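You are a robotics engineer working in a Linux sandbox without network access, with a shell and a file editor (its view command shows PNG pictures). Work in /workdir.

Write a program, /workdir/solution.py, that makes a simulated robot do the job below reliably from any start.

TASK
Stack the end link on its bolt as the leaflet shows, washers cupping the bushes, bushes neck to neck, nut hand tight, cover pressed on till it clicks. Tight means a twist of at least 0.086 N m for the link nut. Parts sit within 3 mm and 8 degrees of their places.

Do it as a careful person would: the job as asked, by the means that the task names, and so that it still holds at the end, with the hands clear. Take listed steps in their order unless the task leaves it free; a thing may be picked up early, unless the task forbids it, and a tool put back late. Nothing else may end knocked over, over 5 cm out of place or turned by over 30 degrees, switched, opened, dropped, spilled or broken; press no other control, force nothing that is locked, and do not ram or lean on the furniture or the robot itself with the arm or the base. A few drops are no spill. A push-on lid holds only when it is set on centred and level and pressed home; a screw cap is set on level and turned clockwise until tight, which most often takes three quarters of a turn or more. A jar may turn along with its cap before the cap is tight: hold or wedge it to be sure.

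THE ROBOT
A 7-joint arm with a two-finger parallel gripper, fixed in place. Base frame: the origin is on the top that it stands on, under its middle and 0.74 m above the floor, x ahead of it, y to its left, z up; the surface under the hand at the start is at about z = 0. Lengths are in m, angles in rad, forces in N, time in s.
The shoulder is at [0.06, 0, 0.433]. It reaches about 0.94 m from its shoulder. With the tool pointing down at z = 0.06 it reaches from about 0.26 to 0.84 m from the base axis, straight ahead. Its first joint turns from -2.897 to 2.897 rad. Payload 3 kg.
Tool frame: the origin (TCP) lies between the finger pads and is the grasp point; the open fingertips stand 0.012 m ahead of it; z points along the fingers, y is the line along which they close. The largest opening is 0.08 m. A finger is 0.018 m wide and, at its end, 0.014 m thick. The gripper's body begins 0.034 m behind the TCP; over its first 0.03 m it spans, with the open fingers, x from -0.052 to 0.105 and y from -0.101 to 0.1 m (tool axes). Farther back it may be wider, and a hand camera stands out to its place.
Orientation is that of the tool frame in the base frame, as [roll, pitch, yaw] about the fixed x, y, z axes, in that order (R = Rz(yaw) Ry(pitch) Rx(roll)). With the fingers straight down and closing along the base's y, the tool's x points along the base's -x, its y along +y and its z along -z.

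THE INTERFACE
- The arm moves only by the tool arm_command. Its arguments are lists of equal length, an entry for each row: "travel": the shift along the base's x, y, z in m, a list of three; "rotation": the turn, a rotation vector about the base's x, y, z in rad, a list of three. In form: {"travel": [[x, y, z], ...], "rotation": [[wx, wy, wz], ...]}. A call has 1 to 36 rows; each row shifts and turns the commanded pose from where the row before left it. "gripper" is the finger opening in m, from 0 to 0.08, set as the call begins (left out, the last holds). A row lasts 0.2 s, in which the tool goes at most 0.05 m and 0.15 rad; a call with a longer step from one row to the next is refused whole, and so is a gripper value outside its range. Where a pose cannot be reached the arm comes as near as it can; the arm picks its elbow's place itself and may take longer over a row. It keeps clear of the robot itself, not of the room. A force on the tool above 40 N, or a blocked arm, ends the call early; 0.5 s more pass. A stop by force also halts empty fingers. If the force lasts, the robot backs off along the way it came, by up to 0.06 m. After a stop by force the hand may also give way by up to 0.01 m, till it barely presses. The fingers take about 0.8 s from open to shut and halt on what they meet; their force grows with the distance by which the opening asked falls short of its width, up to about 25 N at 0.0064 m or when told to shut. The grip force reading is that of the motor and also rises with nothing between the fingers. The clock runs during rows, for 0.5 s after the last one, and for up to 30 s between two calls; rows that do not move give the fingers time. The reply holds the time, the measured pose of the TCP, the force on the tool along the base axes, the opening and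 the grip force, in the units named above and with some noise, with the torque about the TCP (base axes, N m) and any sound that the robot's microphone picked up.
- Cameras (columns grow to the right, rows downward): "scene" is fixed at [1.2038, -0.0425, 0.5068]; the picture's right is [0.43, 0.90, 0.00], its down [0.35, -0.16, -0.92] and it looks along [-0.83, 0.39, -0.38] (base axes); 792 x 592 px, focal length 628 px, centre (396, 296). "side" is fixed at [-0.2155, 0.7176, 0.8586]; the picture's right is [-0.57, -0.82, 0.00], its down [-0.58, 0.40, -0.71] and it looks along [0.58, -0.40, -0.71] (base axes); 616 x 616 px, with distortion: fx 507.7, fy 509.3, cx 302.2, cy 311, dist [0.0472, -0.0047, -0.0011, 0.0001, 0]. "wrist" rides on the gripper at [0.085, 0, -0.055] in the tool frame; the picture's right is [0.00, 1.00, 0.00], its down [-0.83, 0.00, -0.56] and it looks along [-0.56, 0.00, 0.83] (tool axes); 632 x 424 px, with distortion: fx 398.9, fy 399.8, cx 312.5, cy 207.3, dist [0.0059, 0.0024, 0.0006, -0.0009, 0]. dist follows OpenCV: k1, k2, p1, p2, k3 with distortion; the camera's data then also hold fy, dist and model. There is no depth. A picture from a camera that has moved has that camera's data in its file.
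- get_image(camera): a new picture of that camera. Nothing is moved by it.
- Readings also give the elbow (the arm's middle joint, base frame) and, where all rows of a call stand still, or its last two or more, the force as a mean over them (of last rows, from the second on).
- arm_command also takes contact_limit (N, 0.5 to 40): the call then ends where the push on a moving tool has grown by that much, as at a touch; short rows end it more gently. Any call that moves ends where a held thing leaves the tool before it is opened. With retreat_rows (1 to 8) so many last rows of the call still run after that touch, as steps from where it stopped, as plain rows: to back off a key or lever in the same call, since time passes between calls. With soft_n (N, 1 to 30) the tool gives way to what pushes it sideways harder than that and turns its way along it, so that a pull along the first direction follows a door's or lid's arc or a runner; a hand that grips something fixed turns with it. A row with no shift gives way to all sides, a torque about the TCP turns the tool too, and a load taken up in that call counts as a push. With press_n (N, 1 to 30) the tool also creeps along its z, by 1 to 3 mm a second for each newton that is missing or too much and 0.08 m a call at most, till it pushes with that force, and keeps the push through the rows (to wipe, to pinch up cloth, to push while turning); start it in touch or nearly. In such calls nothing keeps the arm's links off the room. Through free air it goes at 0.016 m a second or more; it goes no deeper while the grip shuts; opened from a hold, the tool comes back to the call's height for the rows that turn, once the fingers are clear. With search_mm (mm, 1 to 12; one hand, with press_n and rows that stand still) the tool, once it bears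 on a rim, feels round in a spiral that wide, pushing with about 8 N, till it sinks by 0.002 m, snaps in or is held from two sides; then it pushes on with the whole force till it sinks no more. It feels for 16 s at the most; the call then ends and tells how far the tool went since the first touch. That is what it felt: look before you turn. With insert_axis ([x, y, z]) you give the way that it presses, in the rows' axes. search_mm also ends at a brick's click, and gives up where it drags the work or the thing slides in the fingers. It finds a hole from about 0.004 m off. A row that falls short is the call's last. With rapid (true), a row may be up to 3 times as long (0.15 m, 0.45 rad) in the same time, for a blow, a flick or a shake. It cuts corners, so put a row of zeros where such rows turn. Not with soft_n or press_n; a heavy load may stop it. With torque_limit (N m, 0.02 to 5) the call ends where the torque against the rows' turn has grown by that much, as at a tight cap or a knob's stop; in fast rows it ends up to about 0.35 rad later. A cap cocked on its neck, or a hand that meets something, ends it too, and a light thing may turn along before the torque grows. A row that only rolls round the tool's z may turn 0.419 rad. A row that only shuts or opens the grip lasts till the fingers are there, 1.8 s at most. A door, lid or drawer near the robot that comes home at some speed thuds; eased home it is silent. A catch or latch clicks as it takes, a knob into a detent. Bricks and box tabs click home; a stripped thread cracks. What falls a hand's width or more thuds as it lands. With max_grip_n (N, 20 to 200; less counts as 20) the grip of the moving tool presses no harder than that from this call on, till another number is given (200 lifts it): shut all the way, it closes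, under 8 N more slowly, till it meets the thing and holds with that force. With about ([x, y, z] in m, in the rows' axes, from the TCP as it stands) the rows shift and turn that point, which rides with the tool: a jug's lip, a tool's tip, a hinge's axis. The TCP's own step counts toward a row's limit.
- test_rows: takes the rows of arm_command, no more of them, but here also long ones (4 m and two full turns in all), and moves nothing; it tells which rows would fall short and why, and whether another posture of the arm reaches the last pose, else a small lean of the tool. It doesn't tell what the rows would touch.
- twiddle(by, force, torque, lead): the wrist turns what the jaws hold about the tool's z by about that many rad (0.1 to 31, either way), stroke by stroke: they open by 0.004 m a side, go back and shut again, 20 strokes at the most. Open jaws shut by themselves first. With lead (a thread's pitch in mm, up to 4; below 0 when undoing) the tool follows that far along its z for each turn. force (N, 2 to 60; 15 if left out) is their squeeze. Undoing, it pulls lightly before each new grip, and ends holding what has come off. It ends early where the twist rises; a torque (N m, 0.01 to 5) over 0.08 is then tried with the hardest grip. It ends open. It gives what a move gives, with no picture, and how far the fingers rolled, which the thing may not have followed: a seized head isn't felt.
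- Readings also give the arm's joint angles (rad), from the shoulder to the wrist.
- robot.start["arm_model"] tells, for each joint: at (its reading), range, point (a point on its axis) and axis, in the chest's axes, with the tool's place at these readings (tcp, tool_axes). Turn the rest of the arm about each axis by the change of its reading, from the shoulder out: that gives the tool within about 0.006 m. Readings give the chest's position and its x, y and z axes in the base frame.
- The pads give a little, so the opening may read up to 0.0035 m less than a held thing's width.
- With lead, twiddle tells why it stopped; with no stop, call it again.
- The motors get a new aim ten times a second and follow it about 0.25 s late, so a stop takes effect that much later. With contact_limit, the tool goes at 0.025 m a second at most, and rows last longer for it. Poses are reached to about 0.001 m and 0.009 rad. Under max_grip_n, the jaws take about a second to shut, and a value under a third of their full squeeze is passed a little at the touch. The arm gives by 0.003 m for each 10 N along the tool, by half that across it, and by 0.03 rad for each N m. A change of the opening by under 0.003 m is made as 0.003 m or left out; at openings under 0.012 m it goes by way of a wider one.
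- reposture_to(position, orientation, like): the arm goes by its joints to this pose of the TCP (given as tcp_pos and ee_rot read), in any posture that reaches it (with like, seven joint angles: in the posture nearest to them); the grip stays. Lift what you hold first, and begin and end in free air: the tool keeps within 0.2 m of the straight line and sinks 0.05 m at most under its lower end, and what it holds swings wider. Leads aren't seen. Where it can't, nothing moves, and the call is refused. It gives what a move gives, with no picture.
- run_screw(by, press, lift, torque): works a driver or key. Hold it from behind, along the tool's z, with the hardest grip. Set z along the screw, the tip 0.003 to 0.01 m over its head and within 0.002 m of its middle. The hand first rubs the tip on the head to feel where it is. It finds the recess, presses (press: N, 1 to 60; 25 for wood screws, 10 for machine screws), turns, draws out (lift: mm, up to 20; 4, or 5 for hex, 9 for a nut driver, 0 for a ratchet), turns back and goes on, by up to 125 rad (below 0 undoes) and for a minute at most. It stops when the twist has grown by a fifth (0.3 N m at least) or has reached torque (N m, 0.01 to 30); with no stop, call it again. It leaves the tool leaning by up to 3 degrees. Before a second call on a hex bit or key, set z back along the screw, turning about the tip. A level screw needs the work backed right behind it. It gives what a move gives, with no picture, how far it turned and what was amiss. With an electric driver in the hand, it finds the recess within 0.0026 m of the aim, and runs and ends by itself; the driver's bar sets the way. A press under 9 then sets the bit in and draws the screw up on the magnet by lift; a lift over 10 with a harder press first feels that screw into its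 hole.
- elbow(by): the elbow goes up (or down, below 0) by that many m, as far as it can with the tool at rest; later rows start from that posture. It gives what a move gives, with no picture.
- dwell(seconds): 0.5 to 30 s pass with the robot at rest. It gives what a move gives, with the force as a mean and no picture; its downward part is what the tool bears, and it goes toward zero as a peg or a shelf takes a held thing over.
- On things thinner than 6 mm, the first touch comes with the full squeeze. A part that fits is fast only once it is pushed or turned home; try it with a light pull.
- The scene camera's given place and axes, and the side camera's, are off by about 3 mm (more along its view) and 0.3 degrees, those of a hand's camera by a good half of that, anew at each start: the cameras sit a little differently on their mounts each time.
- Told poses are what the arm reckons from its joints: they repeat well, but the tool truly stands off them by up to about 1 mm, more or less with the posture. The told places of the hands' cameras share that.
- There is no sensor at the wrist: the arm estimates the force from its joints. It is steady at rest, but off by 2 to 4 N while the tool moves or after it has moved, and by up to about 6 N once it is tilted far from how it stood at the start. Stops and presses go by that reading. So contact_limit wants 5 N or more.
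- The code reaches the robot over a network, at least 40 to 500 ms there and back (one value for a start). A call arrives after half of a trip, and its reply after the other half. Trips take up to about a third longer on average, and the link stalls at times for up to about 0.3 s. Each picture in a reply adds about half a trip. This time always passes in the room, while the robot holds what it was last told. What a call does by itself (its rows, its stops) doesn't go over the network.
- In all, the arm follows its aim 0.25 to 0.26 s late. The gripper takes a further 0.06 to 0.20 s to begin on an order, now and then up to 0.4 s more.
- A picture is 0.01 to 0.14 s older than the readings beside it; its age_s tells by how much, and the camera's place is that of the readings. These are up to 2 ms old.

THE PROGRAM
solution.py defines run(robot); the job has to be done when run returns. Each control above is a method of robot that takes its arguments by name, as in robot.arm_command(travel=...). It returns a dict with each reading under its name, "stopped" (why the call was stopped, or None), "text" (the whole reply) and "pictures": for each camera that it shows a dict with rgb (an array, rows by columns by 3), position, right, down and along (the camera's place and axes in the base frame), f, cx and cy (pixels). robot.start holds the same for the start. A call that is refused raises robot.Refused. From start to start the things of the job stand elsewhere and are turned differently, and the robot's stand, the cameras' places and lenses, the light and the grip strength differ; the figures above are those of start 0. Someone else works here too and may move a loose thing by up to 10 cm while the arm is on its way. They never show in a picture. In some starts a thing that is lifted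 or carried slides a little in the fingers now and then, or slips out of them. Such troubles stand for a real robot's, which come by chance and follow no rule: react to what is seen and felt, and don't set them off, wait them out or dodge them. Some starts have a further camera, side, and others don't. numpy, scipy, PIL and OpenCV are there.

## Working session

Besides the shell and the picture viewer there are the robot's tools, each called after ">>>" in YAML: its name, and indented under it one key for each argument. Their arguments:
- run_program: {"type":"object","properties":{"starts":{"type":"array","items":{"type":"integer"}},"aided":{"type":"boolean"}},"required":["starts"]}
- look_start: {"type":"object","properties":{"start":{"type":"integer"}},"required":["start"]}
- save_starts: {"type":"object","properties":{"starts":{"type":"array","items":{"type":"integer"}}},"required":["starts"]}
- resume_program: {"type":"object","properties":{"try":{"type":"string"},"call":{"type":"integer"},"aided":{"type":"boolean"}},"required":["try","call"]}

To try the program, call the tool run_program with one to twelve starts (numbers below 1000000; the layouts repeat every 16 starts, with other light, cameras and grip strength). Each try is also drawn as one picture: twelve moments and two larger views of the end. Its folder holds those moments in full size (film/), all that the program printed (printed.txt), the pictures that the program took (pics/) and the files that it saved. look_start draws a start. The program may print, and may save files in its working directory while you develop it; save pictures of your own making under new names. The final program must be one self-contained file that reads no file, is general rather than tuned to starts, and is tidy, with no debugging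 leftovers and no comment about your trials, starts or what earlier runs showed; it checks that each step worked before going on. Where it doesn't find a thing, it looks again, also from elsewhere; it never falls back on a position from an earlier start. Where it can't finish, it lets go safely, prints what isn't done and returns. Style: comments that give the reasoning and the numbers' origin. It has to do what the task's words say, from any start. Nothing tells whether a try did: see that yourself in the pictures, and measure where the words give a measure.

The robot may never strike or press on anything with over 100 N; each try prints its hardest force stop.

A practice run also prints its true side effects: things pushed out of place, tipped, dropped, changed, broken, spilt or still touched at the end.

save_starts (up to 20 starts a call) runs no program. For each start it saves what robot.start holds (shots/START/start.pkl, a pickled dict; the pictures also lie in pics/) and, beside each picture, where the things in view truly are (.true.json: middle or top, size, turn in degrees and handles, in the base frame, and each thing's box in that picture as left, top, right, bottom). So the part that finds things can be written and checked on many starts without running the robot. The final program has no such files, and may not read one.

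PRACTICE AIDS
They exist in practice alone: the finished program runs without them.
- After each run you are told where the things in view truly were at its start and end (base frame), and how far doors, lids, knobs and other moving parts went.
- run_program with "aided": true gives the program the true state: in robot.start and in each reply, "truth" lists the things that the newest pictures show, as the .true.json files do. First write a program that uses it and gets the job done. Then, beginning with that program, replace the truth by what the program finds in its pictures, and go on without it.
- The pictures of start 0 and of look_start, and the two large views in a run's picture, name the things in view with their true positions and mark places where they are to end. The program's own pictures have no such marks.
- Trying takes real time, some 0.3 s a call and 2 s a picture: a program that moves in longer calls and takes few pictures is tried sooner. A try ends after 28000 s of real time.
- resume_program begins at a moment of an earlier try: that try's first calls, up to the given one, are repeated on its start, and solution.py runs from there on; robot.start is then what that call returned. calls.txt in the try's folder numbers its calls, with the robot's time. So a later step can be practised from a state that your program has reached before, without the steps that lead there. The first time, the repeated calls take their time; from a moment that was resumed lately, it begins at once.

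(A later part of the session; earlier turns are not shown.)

View /workdir/dev/sc0.png

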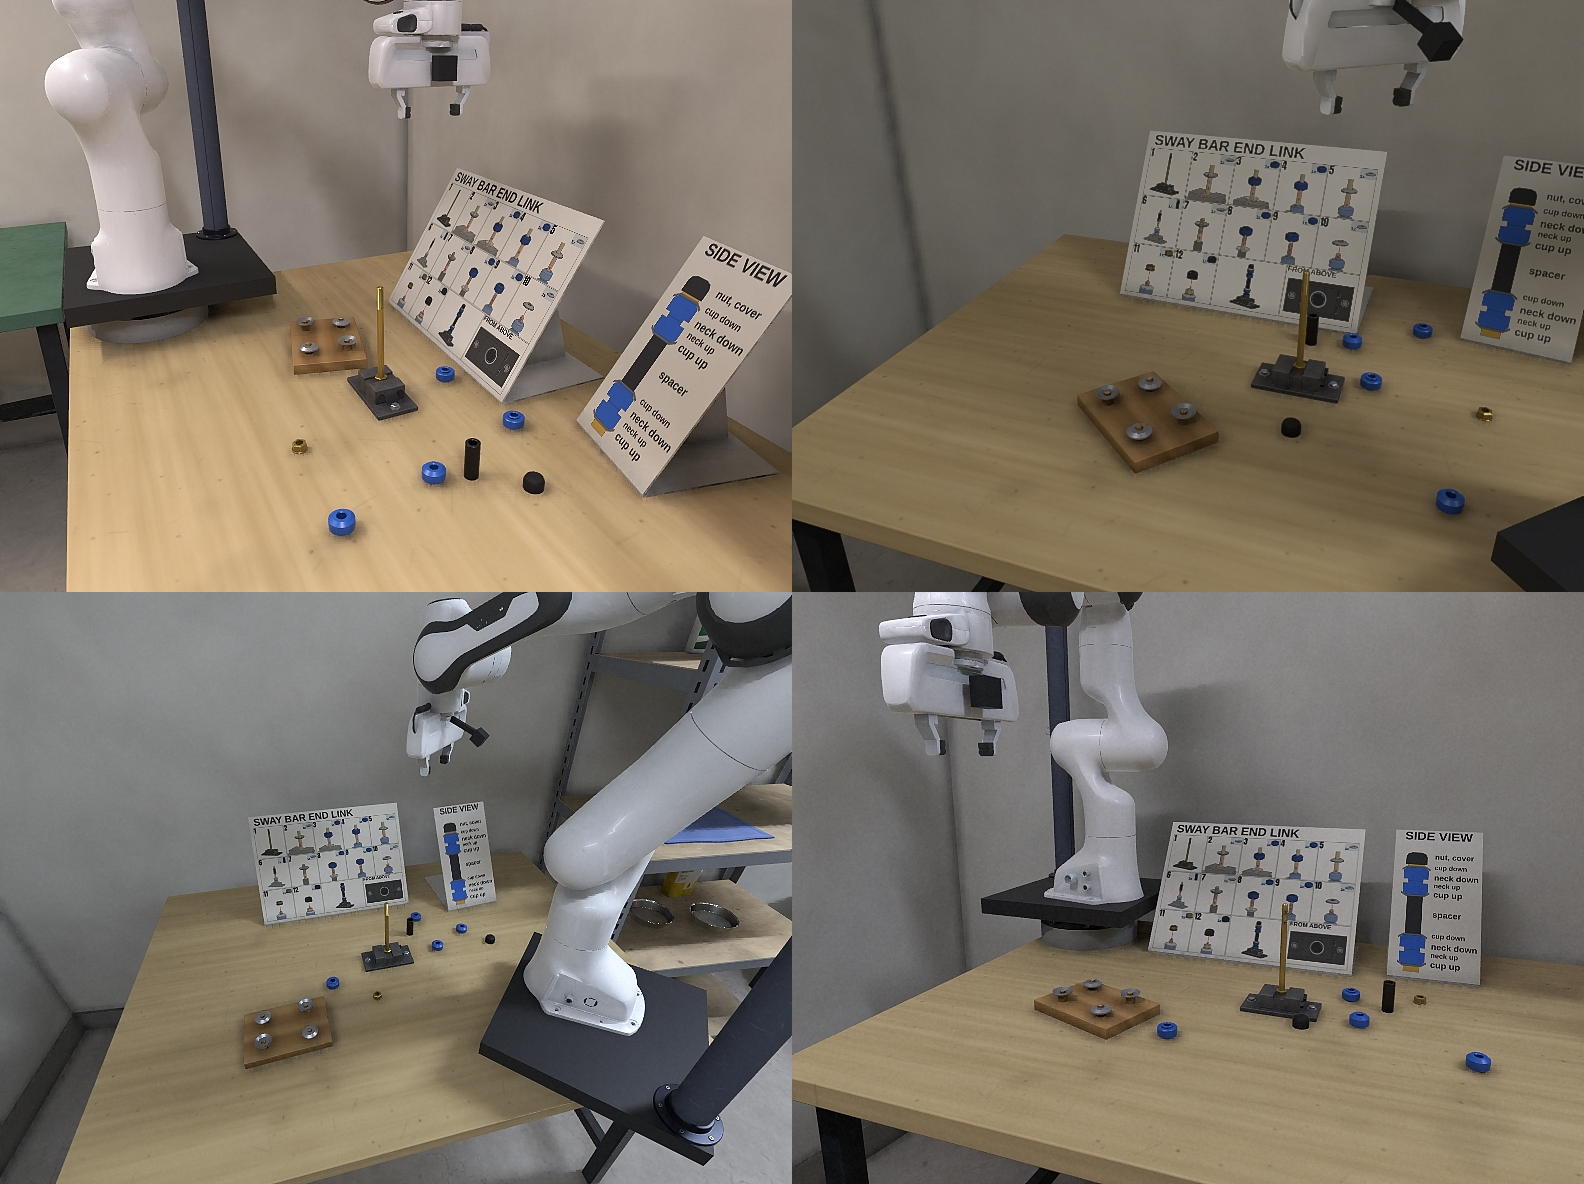

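View /workdir/dev/sc1.png

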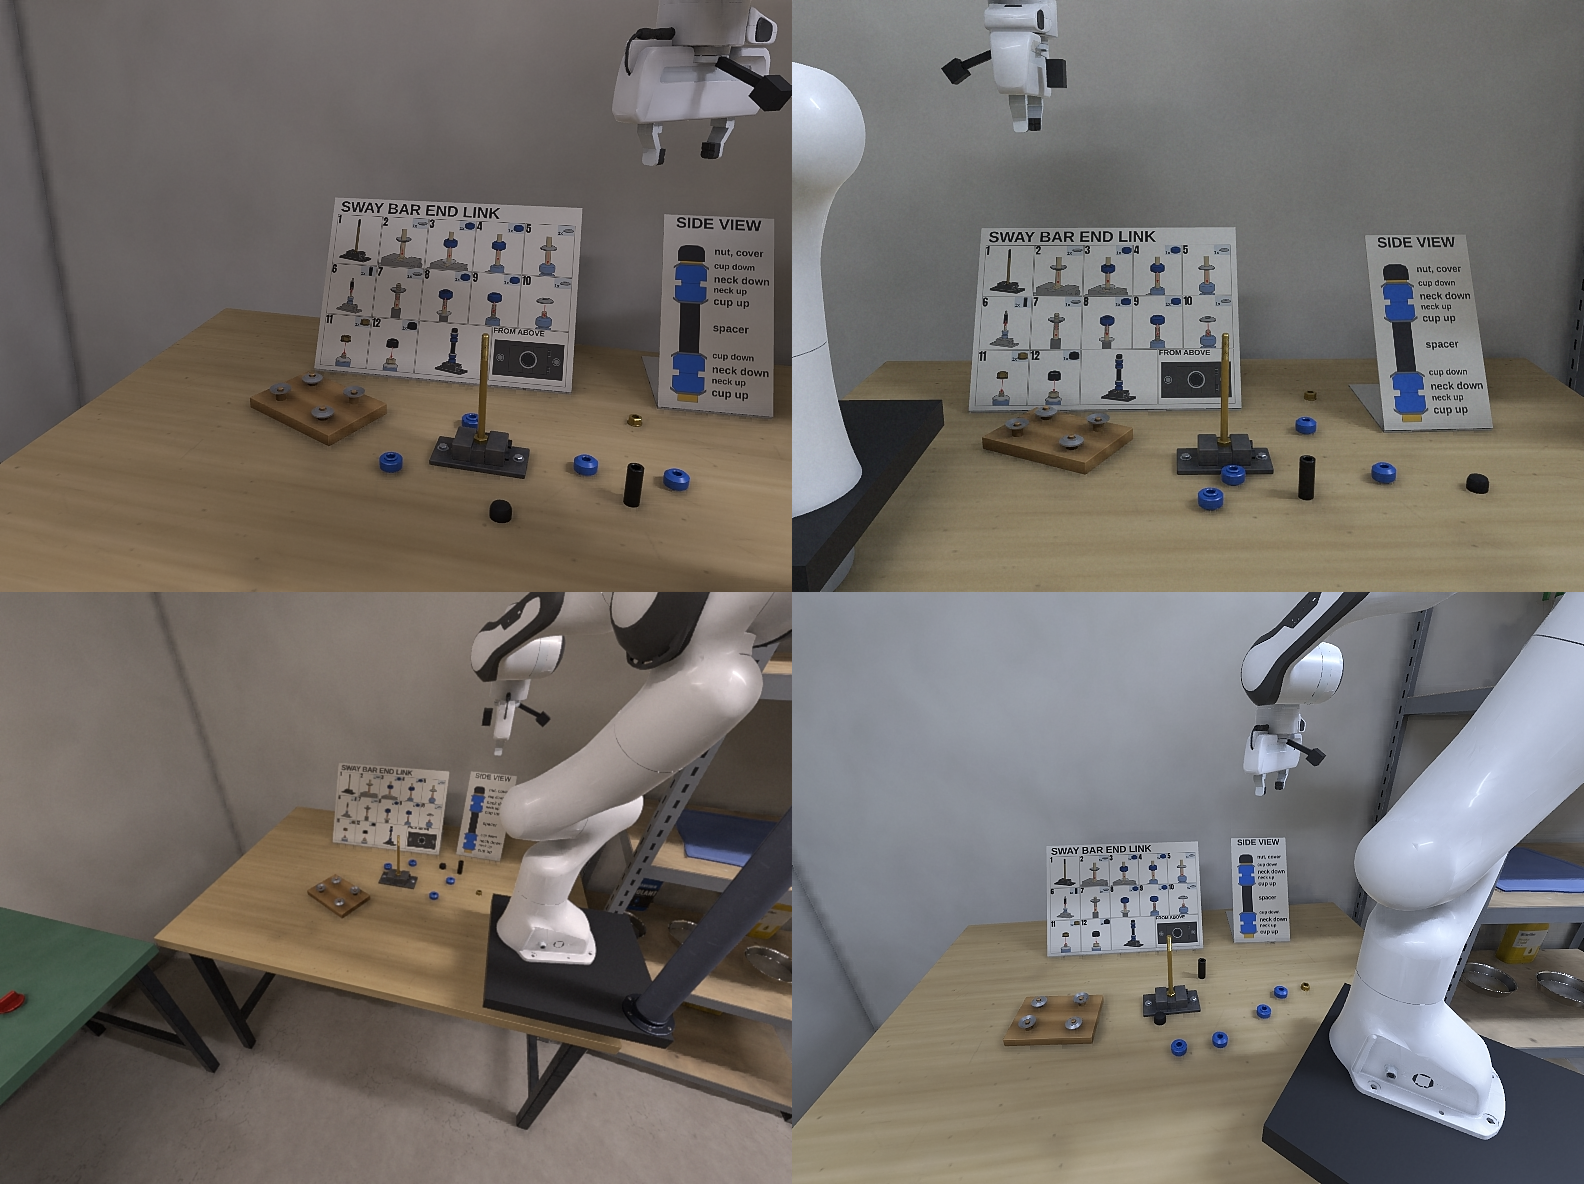

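View /workdir/dev/sc2.png

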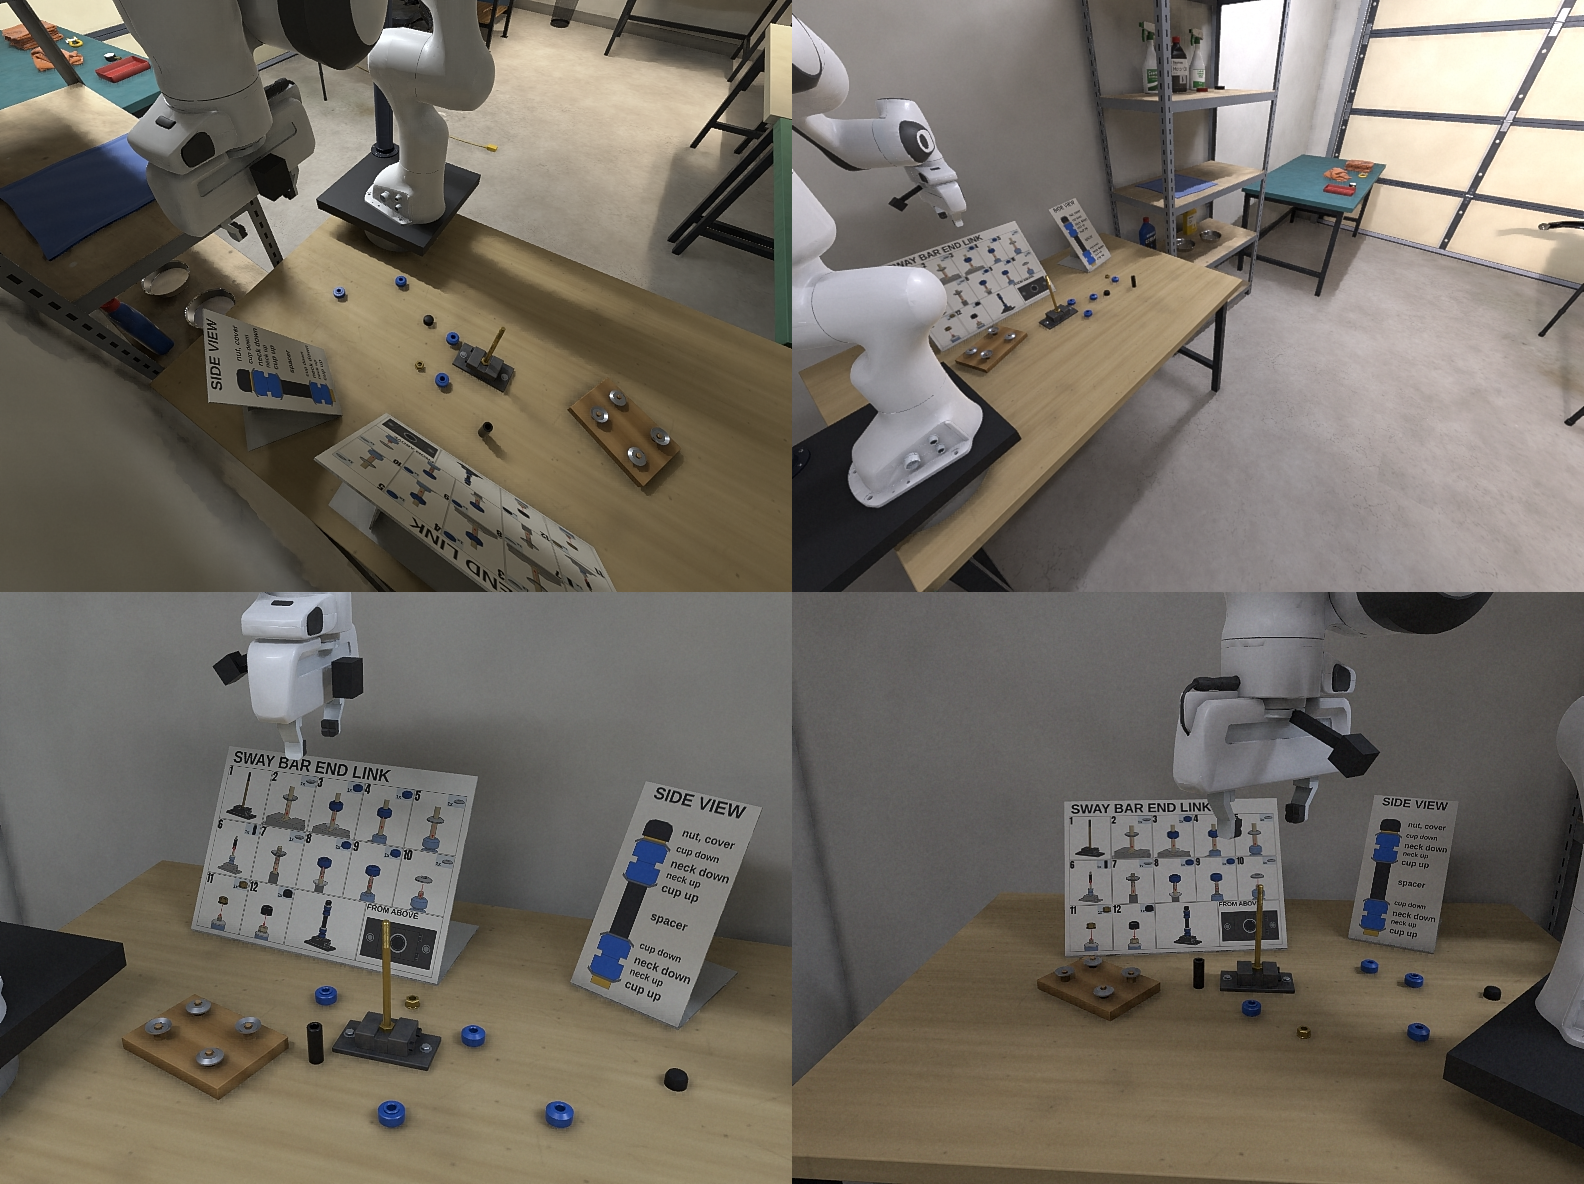

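View /workdir/dev/sc3.png

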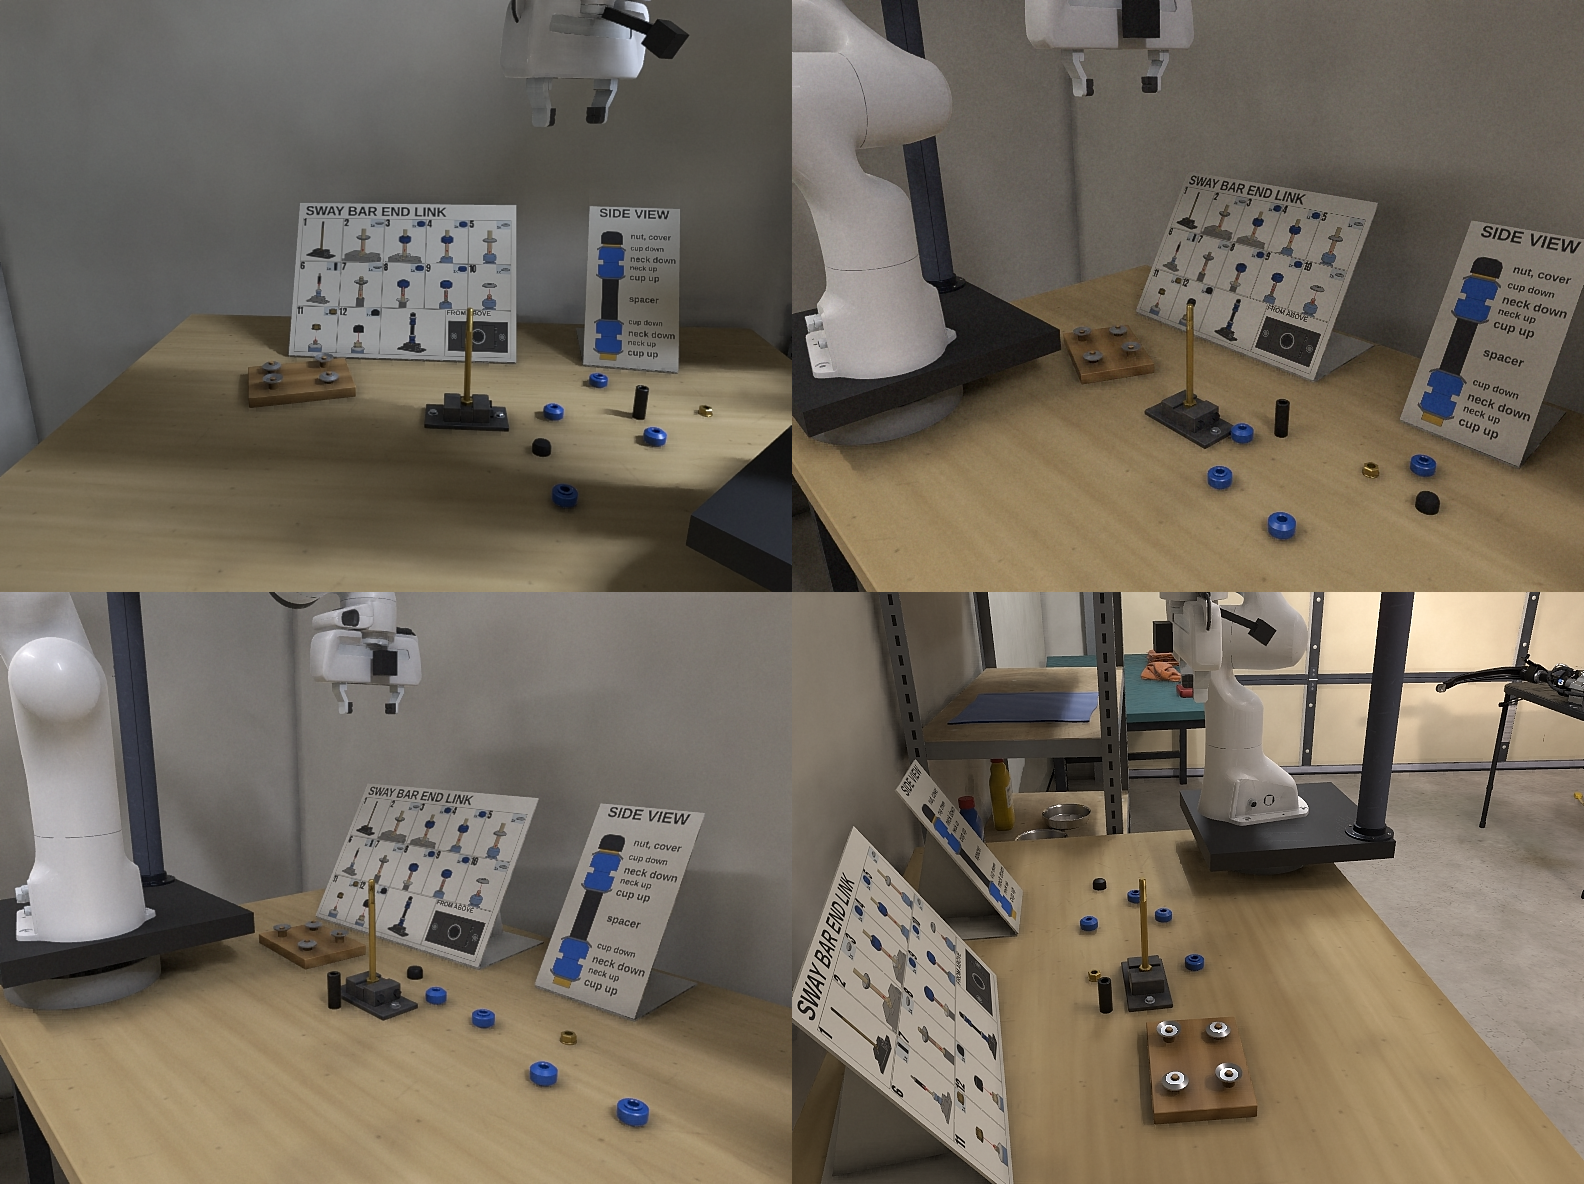

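```bash
cd /workdir; cat > dev/base.py <<'EOF'
import numpy as np, cv2, pickle, time
from scipy.spatial.transform import Rotation as Rot
DOWN = np.diag([-1.0, 1.0, -1.0])
def Rz(a): return Rot.from_euler('z', a).as_matrix()
def Ry(a): return Rot.from_euler('y', a).as_matrix()
def down(yaw, lean=0.0): return Rz(yaw) @ Ry(-lean) @ DOWN
class Arm:
    def __init__(s, robot):
        s.r = robot; s.last = robot.start
        s.p = np.array(s.last['tcp_pos']); s.R = Rot.from_euler('xyz', s.last['ee_rot']).as_matrix()
        s.n = 0; s.shots = []
    def meas(s):
        return np.array(s.last['tcp_pos']), Rot.from_euler('xyz', s.last['ee_rot']).as_matrix()
    def go(s, p, R=None, step=0.045, rest=0, **kw):
        R = s.R if R is None else R
        d = np.array(p) - s.p; w = Rot.from_matrix(R @ s.R.T).as_rotvec()
        n = int(max(1, np.ceil(np.linalg.norm(d) / step), np.ceil(np.linalg.norm(w) / 0.14)))
        rows = [(d / n, w / n)] * n + [(np.zeros(3), np.zeros(3))] * rest
        for i in range(0, len(rows), 36):
            c = rows[i:i + 36]
            s.last = s.r.arm_command(travel=[list(map(float, a)) for a, b in c], rotation=[list(map(float, b)) for a, b in c], **kw)
            if s.last['stopped']: break
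        s.p, s.R = np.array(p, float), R
        if s.last['stopped']:
            s.p, s.R = s.meas()
        return s.last
    def show(s, tag=''):
        l = s.last
        print(tag, 't', l['time'], 'cmd', s.p.round(4), 'tcp', l['tcp_pos'], l['ee_rot'], 'F', l['ft_force'], 'T', l['torque'], 'op', l['opening'], l['grip_force'], 'stop', l['stopped'], list(l.get('pictures', {})))
    def look(s, cam='wrist'):
        r = s.r.get_image(camera=cam); pic = r['pictures'][cam]
        s.shots.append(dict(pic=pic, tcp=r.get('tcp_pos'), rot=r.get('ee_rot'), truth=r.get('truth'), op=r.get('opening')))
        return pic
    def save(s, name='shots.pkl'):
        pickle.dump(s.shots, open(name, 'wb'))
EOF
cat > dev/e1.py <<'EOF'
def run(robot):
    a = Arm(robot)
    print([k for k in robot.start]); print(robot.start.get('truth'))
    print([m for m in dir(robot) if not m.startswith('_')])
    r = a.go([0.35, 0.25, 0.40], down(0.5)); a.show(); print(r['text']); print([k for k in r])
    r = robot.get_image(camera='wrist'); print(r['text']); print([k for k in r])
    a.look()
    for xy, z, yaw in [((0.266,0.267),0.12,0.8),((0.301,0.225),0.07,0.8),((0.317,0.287),0.07,0.8)]:
        a.go([xy[0],xy[1],z], down(yaw)); a.show(); a.look()
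    a.go([0.317,0.287,0.3]); 
    a.go([0.47,0.26,0.26], down(0.5)); a.show(); a.look()
    a.go([0.47,0.26,0.22], down(0.5)); a.show(); a.look()
    a.go([0.47,0.26,0.3], down(0.5))
    for xy, z, yaw in [((0.656,0.269),0.06,0.0),((0.602,0.425),0.06,1.5),((0.67,0.314),0.09,0.4),((0.721,0.371),0.08,1.2),((0.527,0.138),0.05,0.2)]:
        a.go([a.p[0],a.p[1],0.3]); a.go([xy[0],xy[1],0.3], down(yaw)); a.go([xy[0],xy[1],z]); a.show(); a.look()
    a.go([a.p[0],a.p[1],0.3])
    print(robot.test_rows(travel=[[0.35,0,-0.29]], rotation=[[0,0,0]]))
    a.save()
EOF
cat dev/base.py dev/e1.py > solution.py
```

```text
(no output)
```

>>> run_program:
  starts: [0]
  aided: true

```text
start 0: the program ran to its end; ended at 57 s after 37 calls; force stops 1, the hardest at 40 N; side effects: none; picture: runs/002_start0/film.png
truly, at the start (base frame, m): cup washer middle [0.214, 0.247, 0.033], turned -14.0 degrees; link bush middle [0.602, 0.425, 0.01], turned -1.0 degrees; link bush middle [0.686, 0.137, 0.01], turned -20.0 degrees; cup washer middle [0.23, 0.309, 0.029], turned -14.0 degrees; link spacer middle [0.67, 0.314, 0.025], turned -134.0 degrees; cup washer middle [0.317, 0.287, 0.033], turned -14.0 degrees; link bush middle [0.449, 0.402, 0.01], turned 142.0 degrees; link bush middle [0.656, 0.269, 0.01], turned 4.0 degrees; cup washer middle [0.301, 0.225, 0.029], turned -14.0 degrees; link nut middle [0.527, 0.138, 0.006], turned -154.0 degrees; nut cover middle [0.721, 0.371, 0.009], turned -50.0 degrees; leaflet middle [0.343, 0.54, 0.133], turned -1.0 degrees; washer board middle [0.266, 0.267, 0.018], turned -14.0 degrees
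truly, at the end (base frame, m): cup washer middle [0.214, 0.247, 0.033], turned -14.0 degrees; link bush middle [0.602, 0.425, 0.01], turned -1.0 degrees; link bush middle [0.686, 0.137, 0.01], turned -20.0 degrees; cup washer middle [0.23, 0.309, 0.029], turned -14.0 degrees; link spacer middle [0.67, 0.314, 0.025], turned -134.0 degrees; cup washer middle [0.317, 0.287, 0.033], turned -14.0 degrees; link bush middle [0.449, 0.402, 0.01], turned 142.0 degrees; link bush middle [0.656, 0.269, 0.01], turned 4.0 degrees; cup washer middle [0.301, 0.225, 0.029], turned -14.0 degrees; link nut middle [0.527, 0.138, 0.006], turned -154.0 degrees; nut cover middle [0.721, 0.371, 0.009], turned -50.0 degrees; washer board middle [0.266, 0.267, 0.018], turned -14.0 degrees
.08] op 0.0801 0.1 stop None []
 t 39.2 cmd [0.67  0.314 0.09 ] tcp [0.671, 0.3144, 0.0902] [-3.138, -0.005, -2.74] F [-0.3, -1.5, 0.7] T [0.23, -0.13, 0.04] op 0.0801 0.0 stop None []
 t 46.0 cmd [0.721 0.371 0.08 ] tcp [0.7216, 0.3709, 0.0798] [-3.138, 0.0, -1.941] F [0.8, -1.1, -0.8] T [0.0, 0.01, -0.06] op 0.0801 0.1 stop None []
 t 53.2 cmd [0.527 0.138 0.05 ] tcp [0.5284, 0.1375, 0.0495] [3.141, -0.004, -2.941] F [0.6, -0.6, 1.7] T [-0.02, 0.0, -0.02] op 0.0801 0.1 stop None []
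{'stopped': None, 'text': 'would fall short: row 1 (row 1: the arm is stretched; short by 0.059 m and 0.0 rad; no clear posture reaches the last pose from here)', 'would fall short': 'row 1 (row 1: the arm is stretched; short by 0.059 m and 0.0 rad; no clear posture reaches the last pose from here)', 'truth': [{'name': 'cup washer', 'centre': [0.214, 0.247, 0.033], 'size': [0.032, 0.032, 0.006], 'yaw': -14.0, 'tilt': 0, 'foot_top_z': [0.03, 0.036]}, {'name': 'link bush', 'centre': [0.602, 0.425, 0.01], 'size': [0.03, 0.03, 0.019], 'yaw': -1.0, 'tilt': 0, 'foot_top_z': [0.0, 0.019]}, {'name': 'link bush', 'centre': [0.686, 0.137, 0.01], 'size': [0.03, 0.03, 0.019], 'yaw': -20.0, 'tilt': 180, 'foot_top_z': [0.0, 0.019]}, {'name': 'cup washer', 'centre': [0.23, 0.309, 0.029], 'size': [0.032, 0.032, 0.006], 'yaw': -14.0, 'tilt': 180, 'foot_top_z': [0.027, 0.032]}, {'name': 'link spacer', 'centre': [0.67, 0.314, 0.025], 'size': [0.019, 0.019, 0.05], 'yaw': -134.0, 'tilt': 0, 'foot_top_z': [0.0, 0.05]}, {'name': 'cup washer', 'centre': [0.317, 0.287, 0.033], 'size': [0.032, 0.032, 0.006], 'yaw': -14.0, 'tilt': 0, 'foot_top_z': [0.03, 0.036]}, {'name': 'link bush', 'centre': [0.449, 0.402, 0.01], 'size': [0.03, 0.03, 0.019], 'yaw': 142.0, 'tilt': 0, 'foot_top_z': [0.0, 0.019]}, {'name': 'link bush', 'centre': [0.656, 0.269, 0.01], 'size': [0.03, 0.03, 0.019], 'yaw': 4.0, 'tilt': 180, 'foot_top_z': [0.0, 0.019]}, {'name': 'cup washer', 'centre': [0.301, 0.225, 0.029], 'size': [0.032, 0.032, 0.006], 'yaw': -14.0, 'tilt': 180, 'foot_top_z': [0.027, 0.032]}, {'name': 'link nut', 'centre': [0.527, 0.138, 0.006], 'size': [0.021, 0.02, 0.011], 'yaw': -154.0, 'tilt': 0, 'foot_top_z': [0.0, 0.011]}, {'name': 'nut cover', 'centre': [0.721, 0.371, 0.009], 'size': [0.026, 0.026, 0.017], 'yaw':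 -50.0, 'tilt': 0, 'foot_top_z': [0.0, 0.017]}, {'name': 'washer board', 'centre': [0.266, 0.267, 0.018], 'size': [0.17, 0.12, 0.036], 'yaw': -14.0, 'tilt': 0, 'foot_top_z': [0.0, 0.036]}], 'pictures': {}}
```

```bash
cd /workdir; ls -R runs/002_start0 | head -60; cut -c1-330 runs/002_start0/printed.txt | head -70; cat runs/002_start0/calls.txt | cut -c1-200 | head -20
```

```text
runs/002_start0:
calls.txt
film
film.png
pics
printed.txt
shots.pkl
solution.py

runs/002_start0/film:
00_0s.png
01_5s.png
02_12s.png
03_18s.png
04_24s.png
05_30s.png
06_30s.png
07_35s.png
08_42s.png
09_49s.png
10_54s.png
11_57s.png

runs/002_start0/pics:
000_scene.json
000_scene.png
000_side.json
000_side.png
000_wrist.json
000_wrist.png
002_wrist.json
002_wrist.png
003_wrist.json
003_wrist.png
006_wrist.json
006_wrist.png
008_wrist.json
008_wrist.png
010_wrist.json
010_wrist.png
014_wrist.json
014_wrist.png
016_wrist.json
016_wrist.png
023_wrist.json
023_wrist.png
028_wrist.json
028_wrist.png
033_wrist.json
033_wrist.png
038_wrist.json
038_wrist.png
043_wrist.json
043_wrist.png
['stopped', 'text', 'time', 'tcp_pos', 'ee_rot', 'ft_force', 'torque', 'opening', 'grip_force', 'joint angles', 'elbow', 'chest position', 'chest axes', 'truth', 'pictures', 'arm_model']
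[{'name': 'cup washer', 'centre': [0.214, 0.247, 0.033], 'size': [0.032, 0.032, 0.006], 'yaw': -14.0, 'tilt': 0, 'foot_top_z': [0.03, 0.036]}, {'name': 'link bush', 'centre': [0.602, 0.425, 0.01], 'size': [0.03, 0.03, 0.019], 'yaw': -1.0, 'tilt': 0, 'foot_top_z': [0.0, 0.019]}, {'name': 'link bush', 'centre': [0.686, 0.137, 0.01
['Refused', 'start']
 t 1.8 cmd [0.35 0.25 0.4 ] tcp [0.3491, 0.2494, 0.3997] [3.136, 0.002, -2.643] F [0.3, 0.2, 0.8] T [-0.13, 0.1, -0.01] op 0.0801 0.2 stop None []
time: 1.8
tcp_pos: [0.3491, 0.2494, 0.3997]
ee_rot: [3.136, 0.002, -2.643]
ft_force: [0.3, 0.2, 0.8]
torque: [-0.13, 0.1, -0.01]
opening: 0.0801
grip_force: 0.2
joint angles: [0.937, -0.489, -0.222, 2.637, -0.119, 0.984, 0.307]
elbow: [0.0294, -0.073, 0.7499]
joints allow a turn about the tool's z of: [2.094, -4.712]
chest position: [-0.0001, -0.0002, 0.4329]
chest axes: [[1.0, 0.0, 0.0], [0.0, 1.0, 0.0], [0.0, 0.0, 1.0]]
['stopped', 'text', 'time', 'tcp_pos', 'ee_rot', 'ft_force', 'torque', 'opening', 'grip_force', 'joint angles', 'elbow', "joints allow a turn about the tool's z of", 'chest position', 'chest axes', 'truth', 'pictures']
taken
['stopped', 'text', 'taken', 'truth', 'pictures']
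 t 5.4 cmd [0.266 0.267 0.12 ] tcp [0.2651, 0.2669, 0.12] [3.141, 0.002, -2.342] F [0.7, 0.1, 1.3] T [0.07, -0.02, 0.01] op 0.0801 0.0 stop None []
 t 7.3 cmd [0.301 0.225 0.07 ] tcp [0.3007, 0.2249, 0.0704] [3.14, 0.0, -2.338] F [2.1, -0.1, 0.9] T [0.07, 0.15, -0.02] op 0.0801 0.0 stop None []
 t 9.3 cmd [0.317 0.287 0.07 ] tcp [0.3166, 0.2862, 0.0699] [-3.14, -0.002, -2.341] F [0.1, -1.3, 2.3] T [0.11, 0.0, 0.08] op 0.0801 0.1 stop None []
 t 14.0 cmd [0.47 0.26 0.26] tcp [0.4704, 0.2598, 0.2596] [3.139, -0.002, -2.642] F [-0.6, -1.5, 0.8] T [0.09, -0.1, -0.05] op 0.0801 0.0 stop None []
 t 16.1 cmd [0.47 0.26 0.22] tcp [0.4699, 0.2597, 0.22] [3.139, 0.0, -2.642] F [-0.5, 0.9, 0.3] T [-0.18, -0.05, 0.01] op 0.0801 0.0 stop None []
 t 23.6 cmd [0.6552 0.2686 0.0624] tcp [0.6552, 0.2686, 0.0624] [-3.138, -0.004, -3.138] F [-0.9, -1.4, -0.4] T [0.19, -0.15, 0.01] op 0.0801 0.0 stop stopped in row 6: the force on the tool passed its limit at 40 N (the readings are from after the stop); the commanded pose is now the measured one []
 t 31.8 cmd [0.602 0.425 0.06 ] tcp [0.6033, 0.4258, 0.06] [-3.137, 0.0, -1.642] F [-0.6, -2.0, 0.5] T [0.17, -0.04, -0.08] op 0.0801 0.1 stop None []
 t 39.2 cmd [0.67  0.314 0.09 ] tcp [0.671, 0.3144, 0.0902] [-3.138, -0.005, -2.74] F [-0.3, -1.5, 0.7] T [0.23, -0.13, 0.04] op 0.0801 0.0 stop None []
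 t 46.0 cmd [0.721 0.371 0.08 ] tcp [0.7216, 0.3709, 0.0798] [-3.138, 0.0, -1.941] F [0.8, -1.1, -0.8] T [0.0, 0.01, -0.06] op 0.0801 0.1 stop None []
 t 53.2 cmd [0.527 0.138 0.05 ] tcp [0.5284, 0.1375, 0.0495] [3.141, -0.004, -2.941] F [0.6, -0.6, 1.7] T [-0.02, 0.0, -0.02] op 0.0801 0.1 stop None []
{'stopped': None, 'text': 'would fall short: row 1 (row 1: the arm is stretched; short by 0.059 m and 0.0 rad; no clear posture reaches the last pose from here)', 'would fall short': 'row 1 (row 1: the arm is stretched; short by 0.059 m and 0.0 rad; no clear posture reaches the last pose from here)', 'truth': [{'name': 'cup wash
1 1.8 s arm_command
2 2.2 s get_image
3 2.9 s get_image
4 5.4 s arm_command
5 5.8 s get_image
6 7.3 s arm_command
7 7.8 s get_image
8 9.3 s arm_command
9 9.7 s get_image
10 12.1 s arm_command
11 14.0 s arm_command
12 14.6 s get_image
13 16.1 s arm_command
14 16.5 s get_image
15 18.1 s arm_command
16 19.2 s arm_command
17 21.2 s arm_command
18 23.6 s arm_command
19 24.1 s get_image
20 26.4 s arm_command
```

View /workdir/runs/002_start0/film.png

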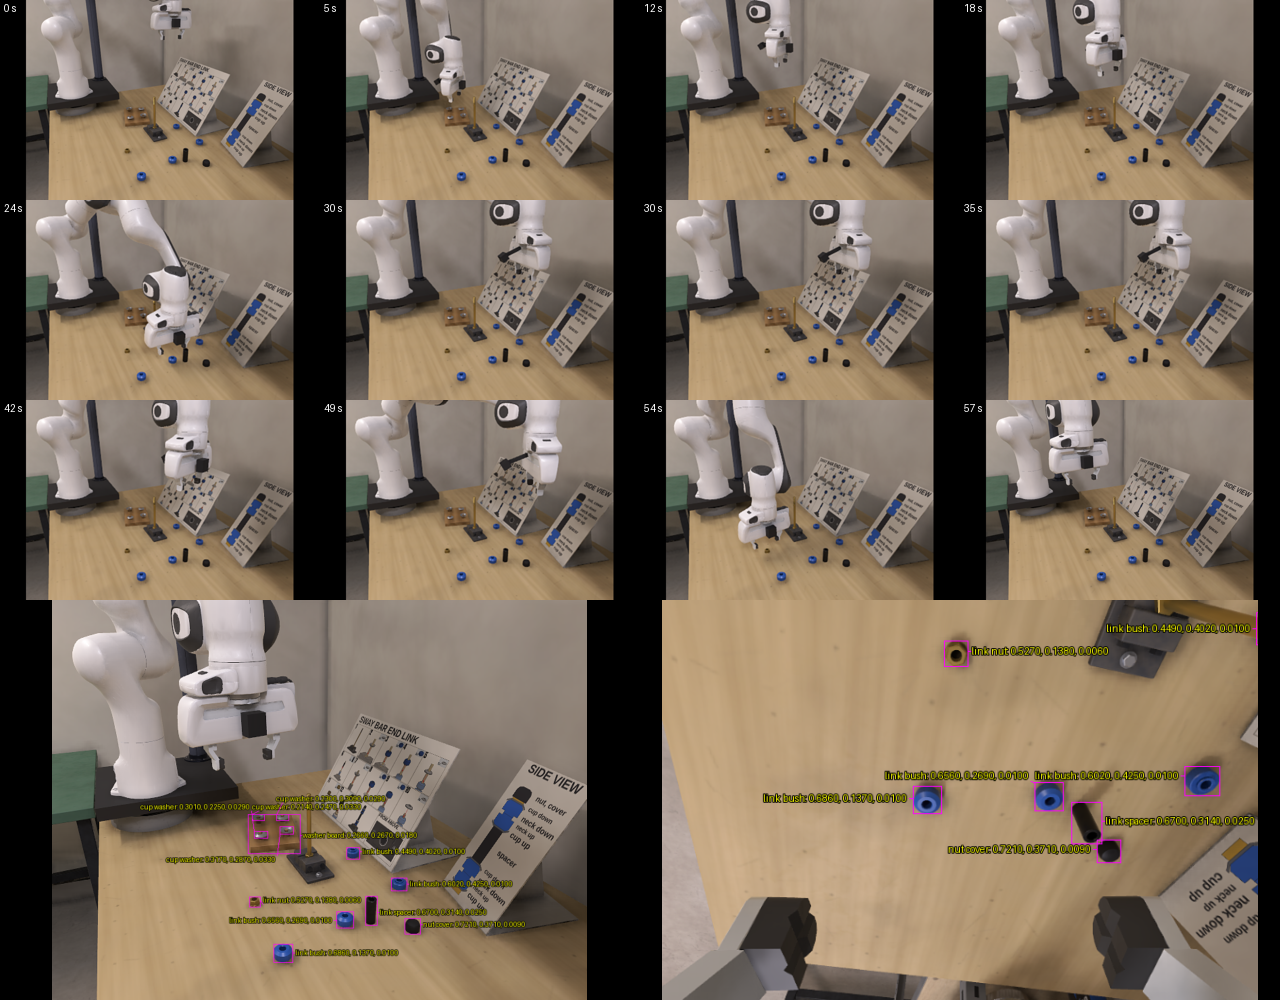

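```bash
cd /workdir; cat > dev/mos.py <<'EOF'
import cv2, numpy as np, sys
def mosaic(ims, cols, out, scale=1.0, labels=None):
    ims=[cv2.resize(i,None,fx=scale,fy=scale,interpolation=cv2.INTER_AREA if scale<1 else cv2.INTER_CUBIC) if scale!=1 else i.copy() for i in ims]
    h=max(i.shape[0] for i in ims); w=max(i.shape[1] for i in ims)
    rows=(len(ims)+cols-1)//cols
    M=np.zeros((rows*h,cols*w,3),np.uint8)
    for k,i in enumerate(ims):
        if i.ndim==2: i=cv2.cvtColor(i,cv2.COLOR_GRAY2BGR)
        if labels: i=np.ascontiguousarray(i); cv2.putText(i,str(labels[k]),(3,13),0,0.45,(0,255,255),1)
        M[k//cols*h:k//cols*h+i.shape[0],k%cols*w:k%cols*w+i.shape[1]]=i
    cv2.imwrite(out,M)
if __name__=='__main__':
    out,cols,scale=sys.argv[1],int(sys.argv[2]),float(sys.argv[3])
    mosaic([cv2.imread(f) for f in sys.argv[4:]],cols,out,scale,[f.split('/')[-1][:-4] for f in sys.argv[4:]])
EOF
P=runs/002_start0/pics; python3 dev/mos.py dev/m.png 3 1 $P/{006,008,010,016,023,028,033,038,043}_wrist.png
```

```text
(no output)
```

View /workdir/dev/m.png

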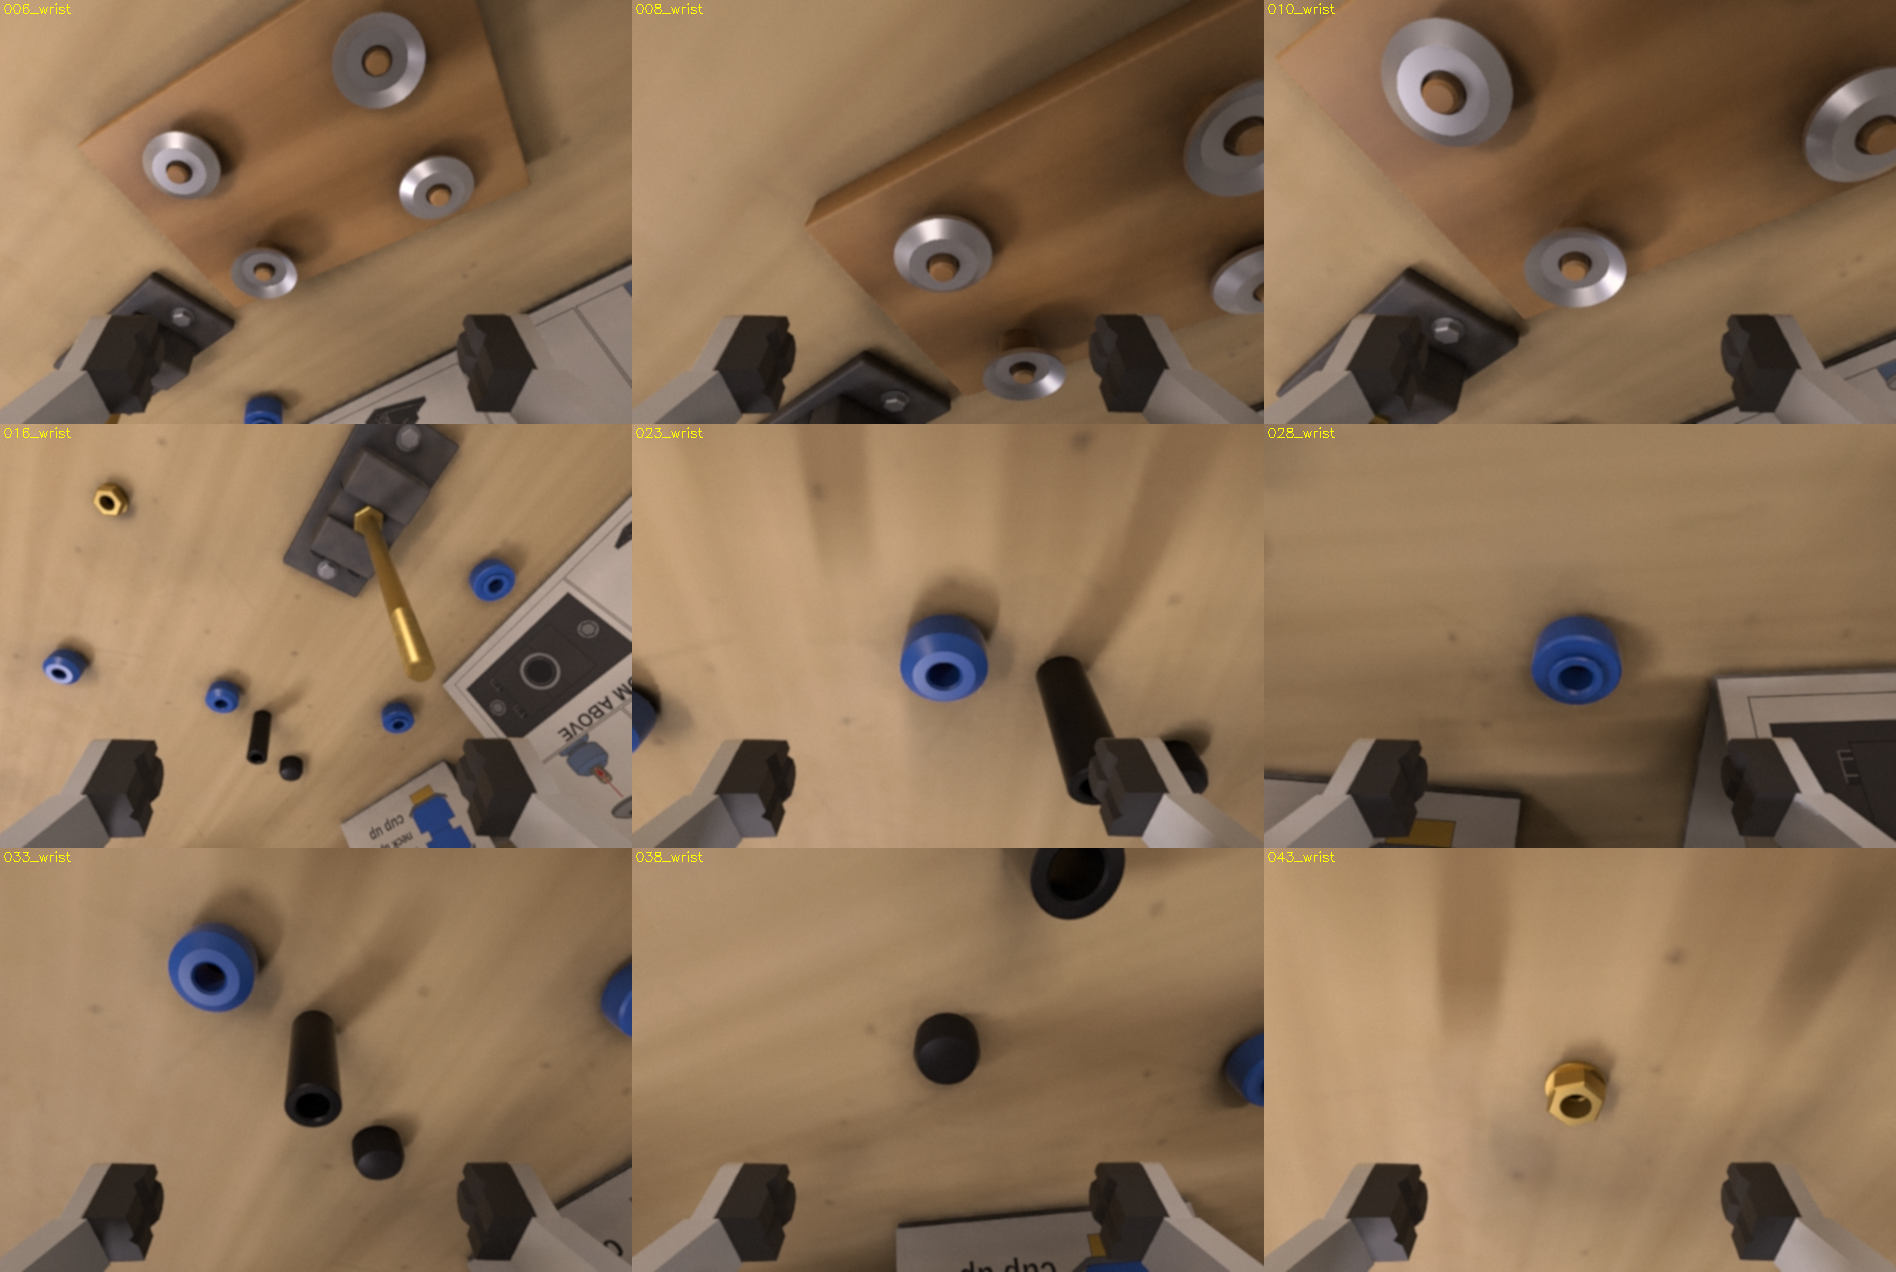

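```bash
cd /workdir; python3 - <<'EOF'
import cv2,sys
sys.path.insert(0,'dev'); from mos import mosaic
P='runs/002_start0/pics/'
def c(n,x,y,r=65):
    im=cv2.imread(P+f'{n:03d}_wrist.png'); im=cv2.getRectSubPix(im,(2*r,2*r),(x,y))
    return im
ims=[c(43,120,360),c(43,500,360),c(43,312,245),c(38,314,200),c(23,312,235),c(28,312,235),c(8,311,254),c(10,312,267)]
ims[0]=cv2.convertScaleAbs(ims[0],alpha=2.5); ims[1]=cv2.convertScaleAbs(ims[1],alpha=2.5); ims[3]=cv2.convertScaleAbs(ims[3],alpha=3)
mosaic(ims,4,'dev/m.png',3)
EOF
```

```text
(no output)
```

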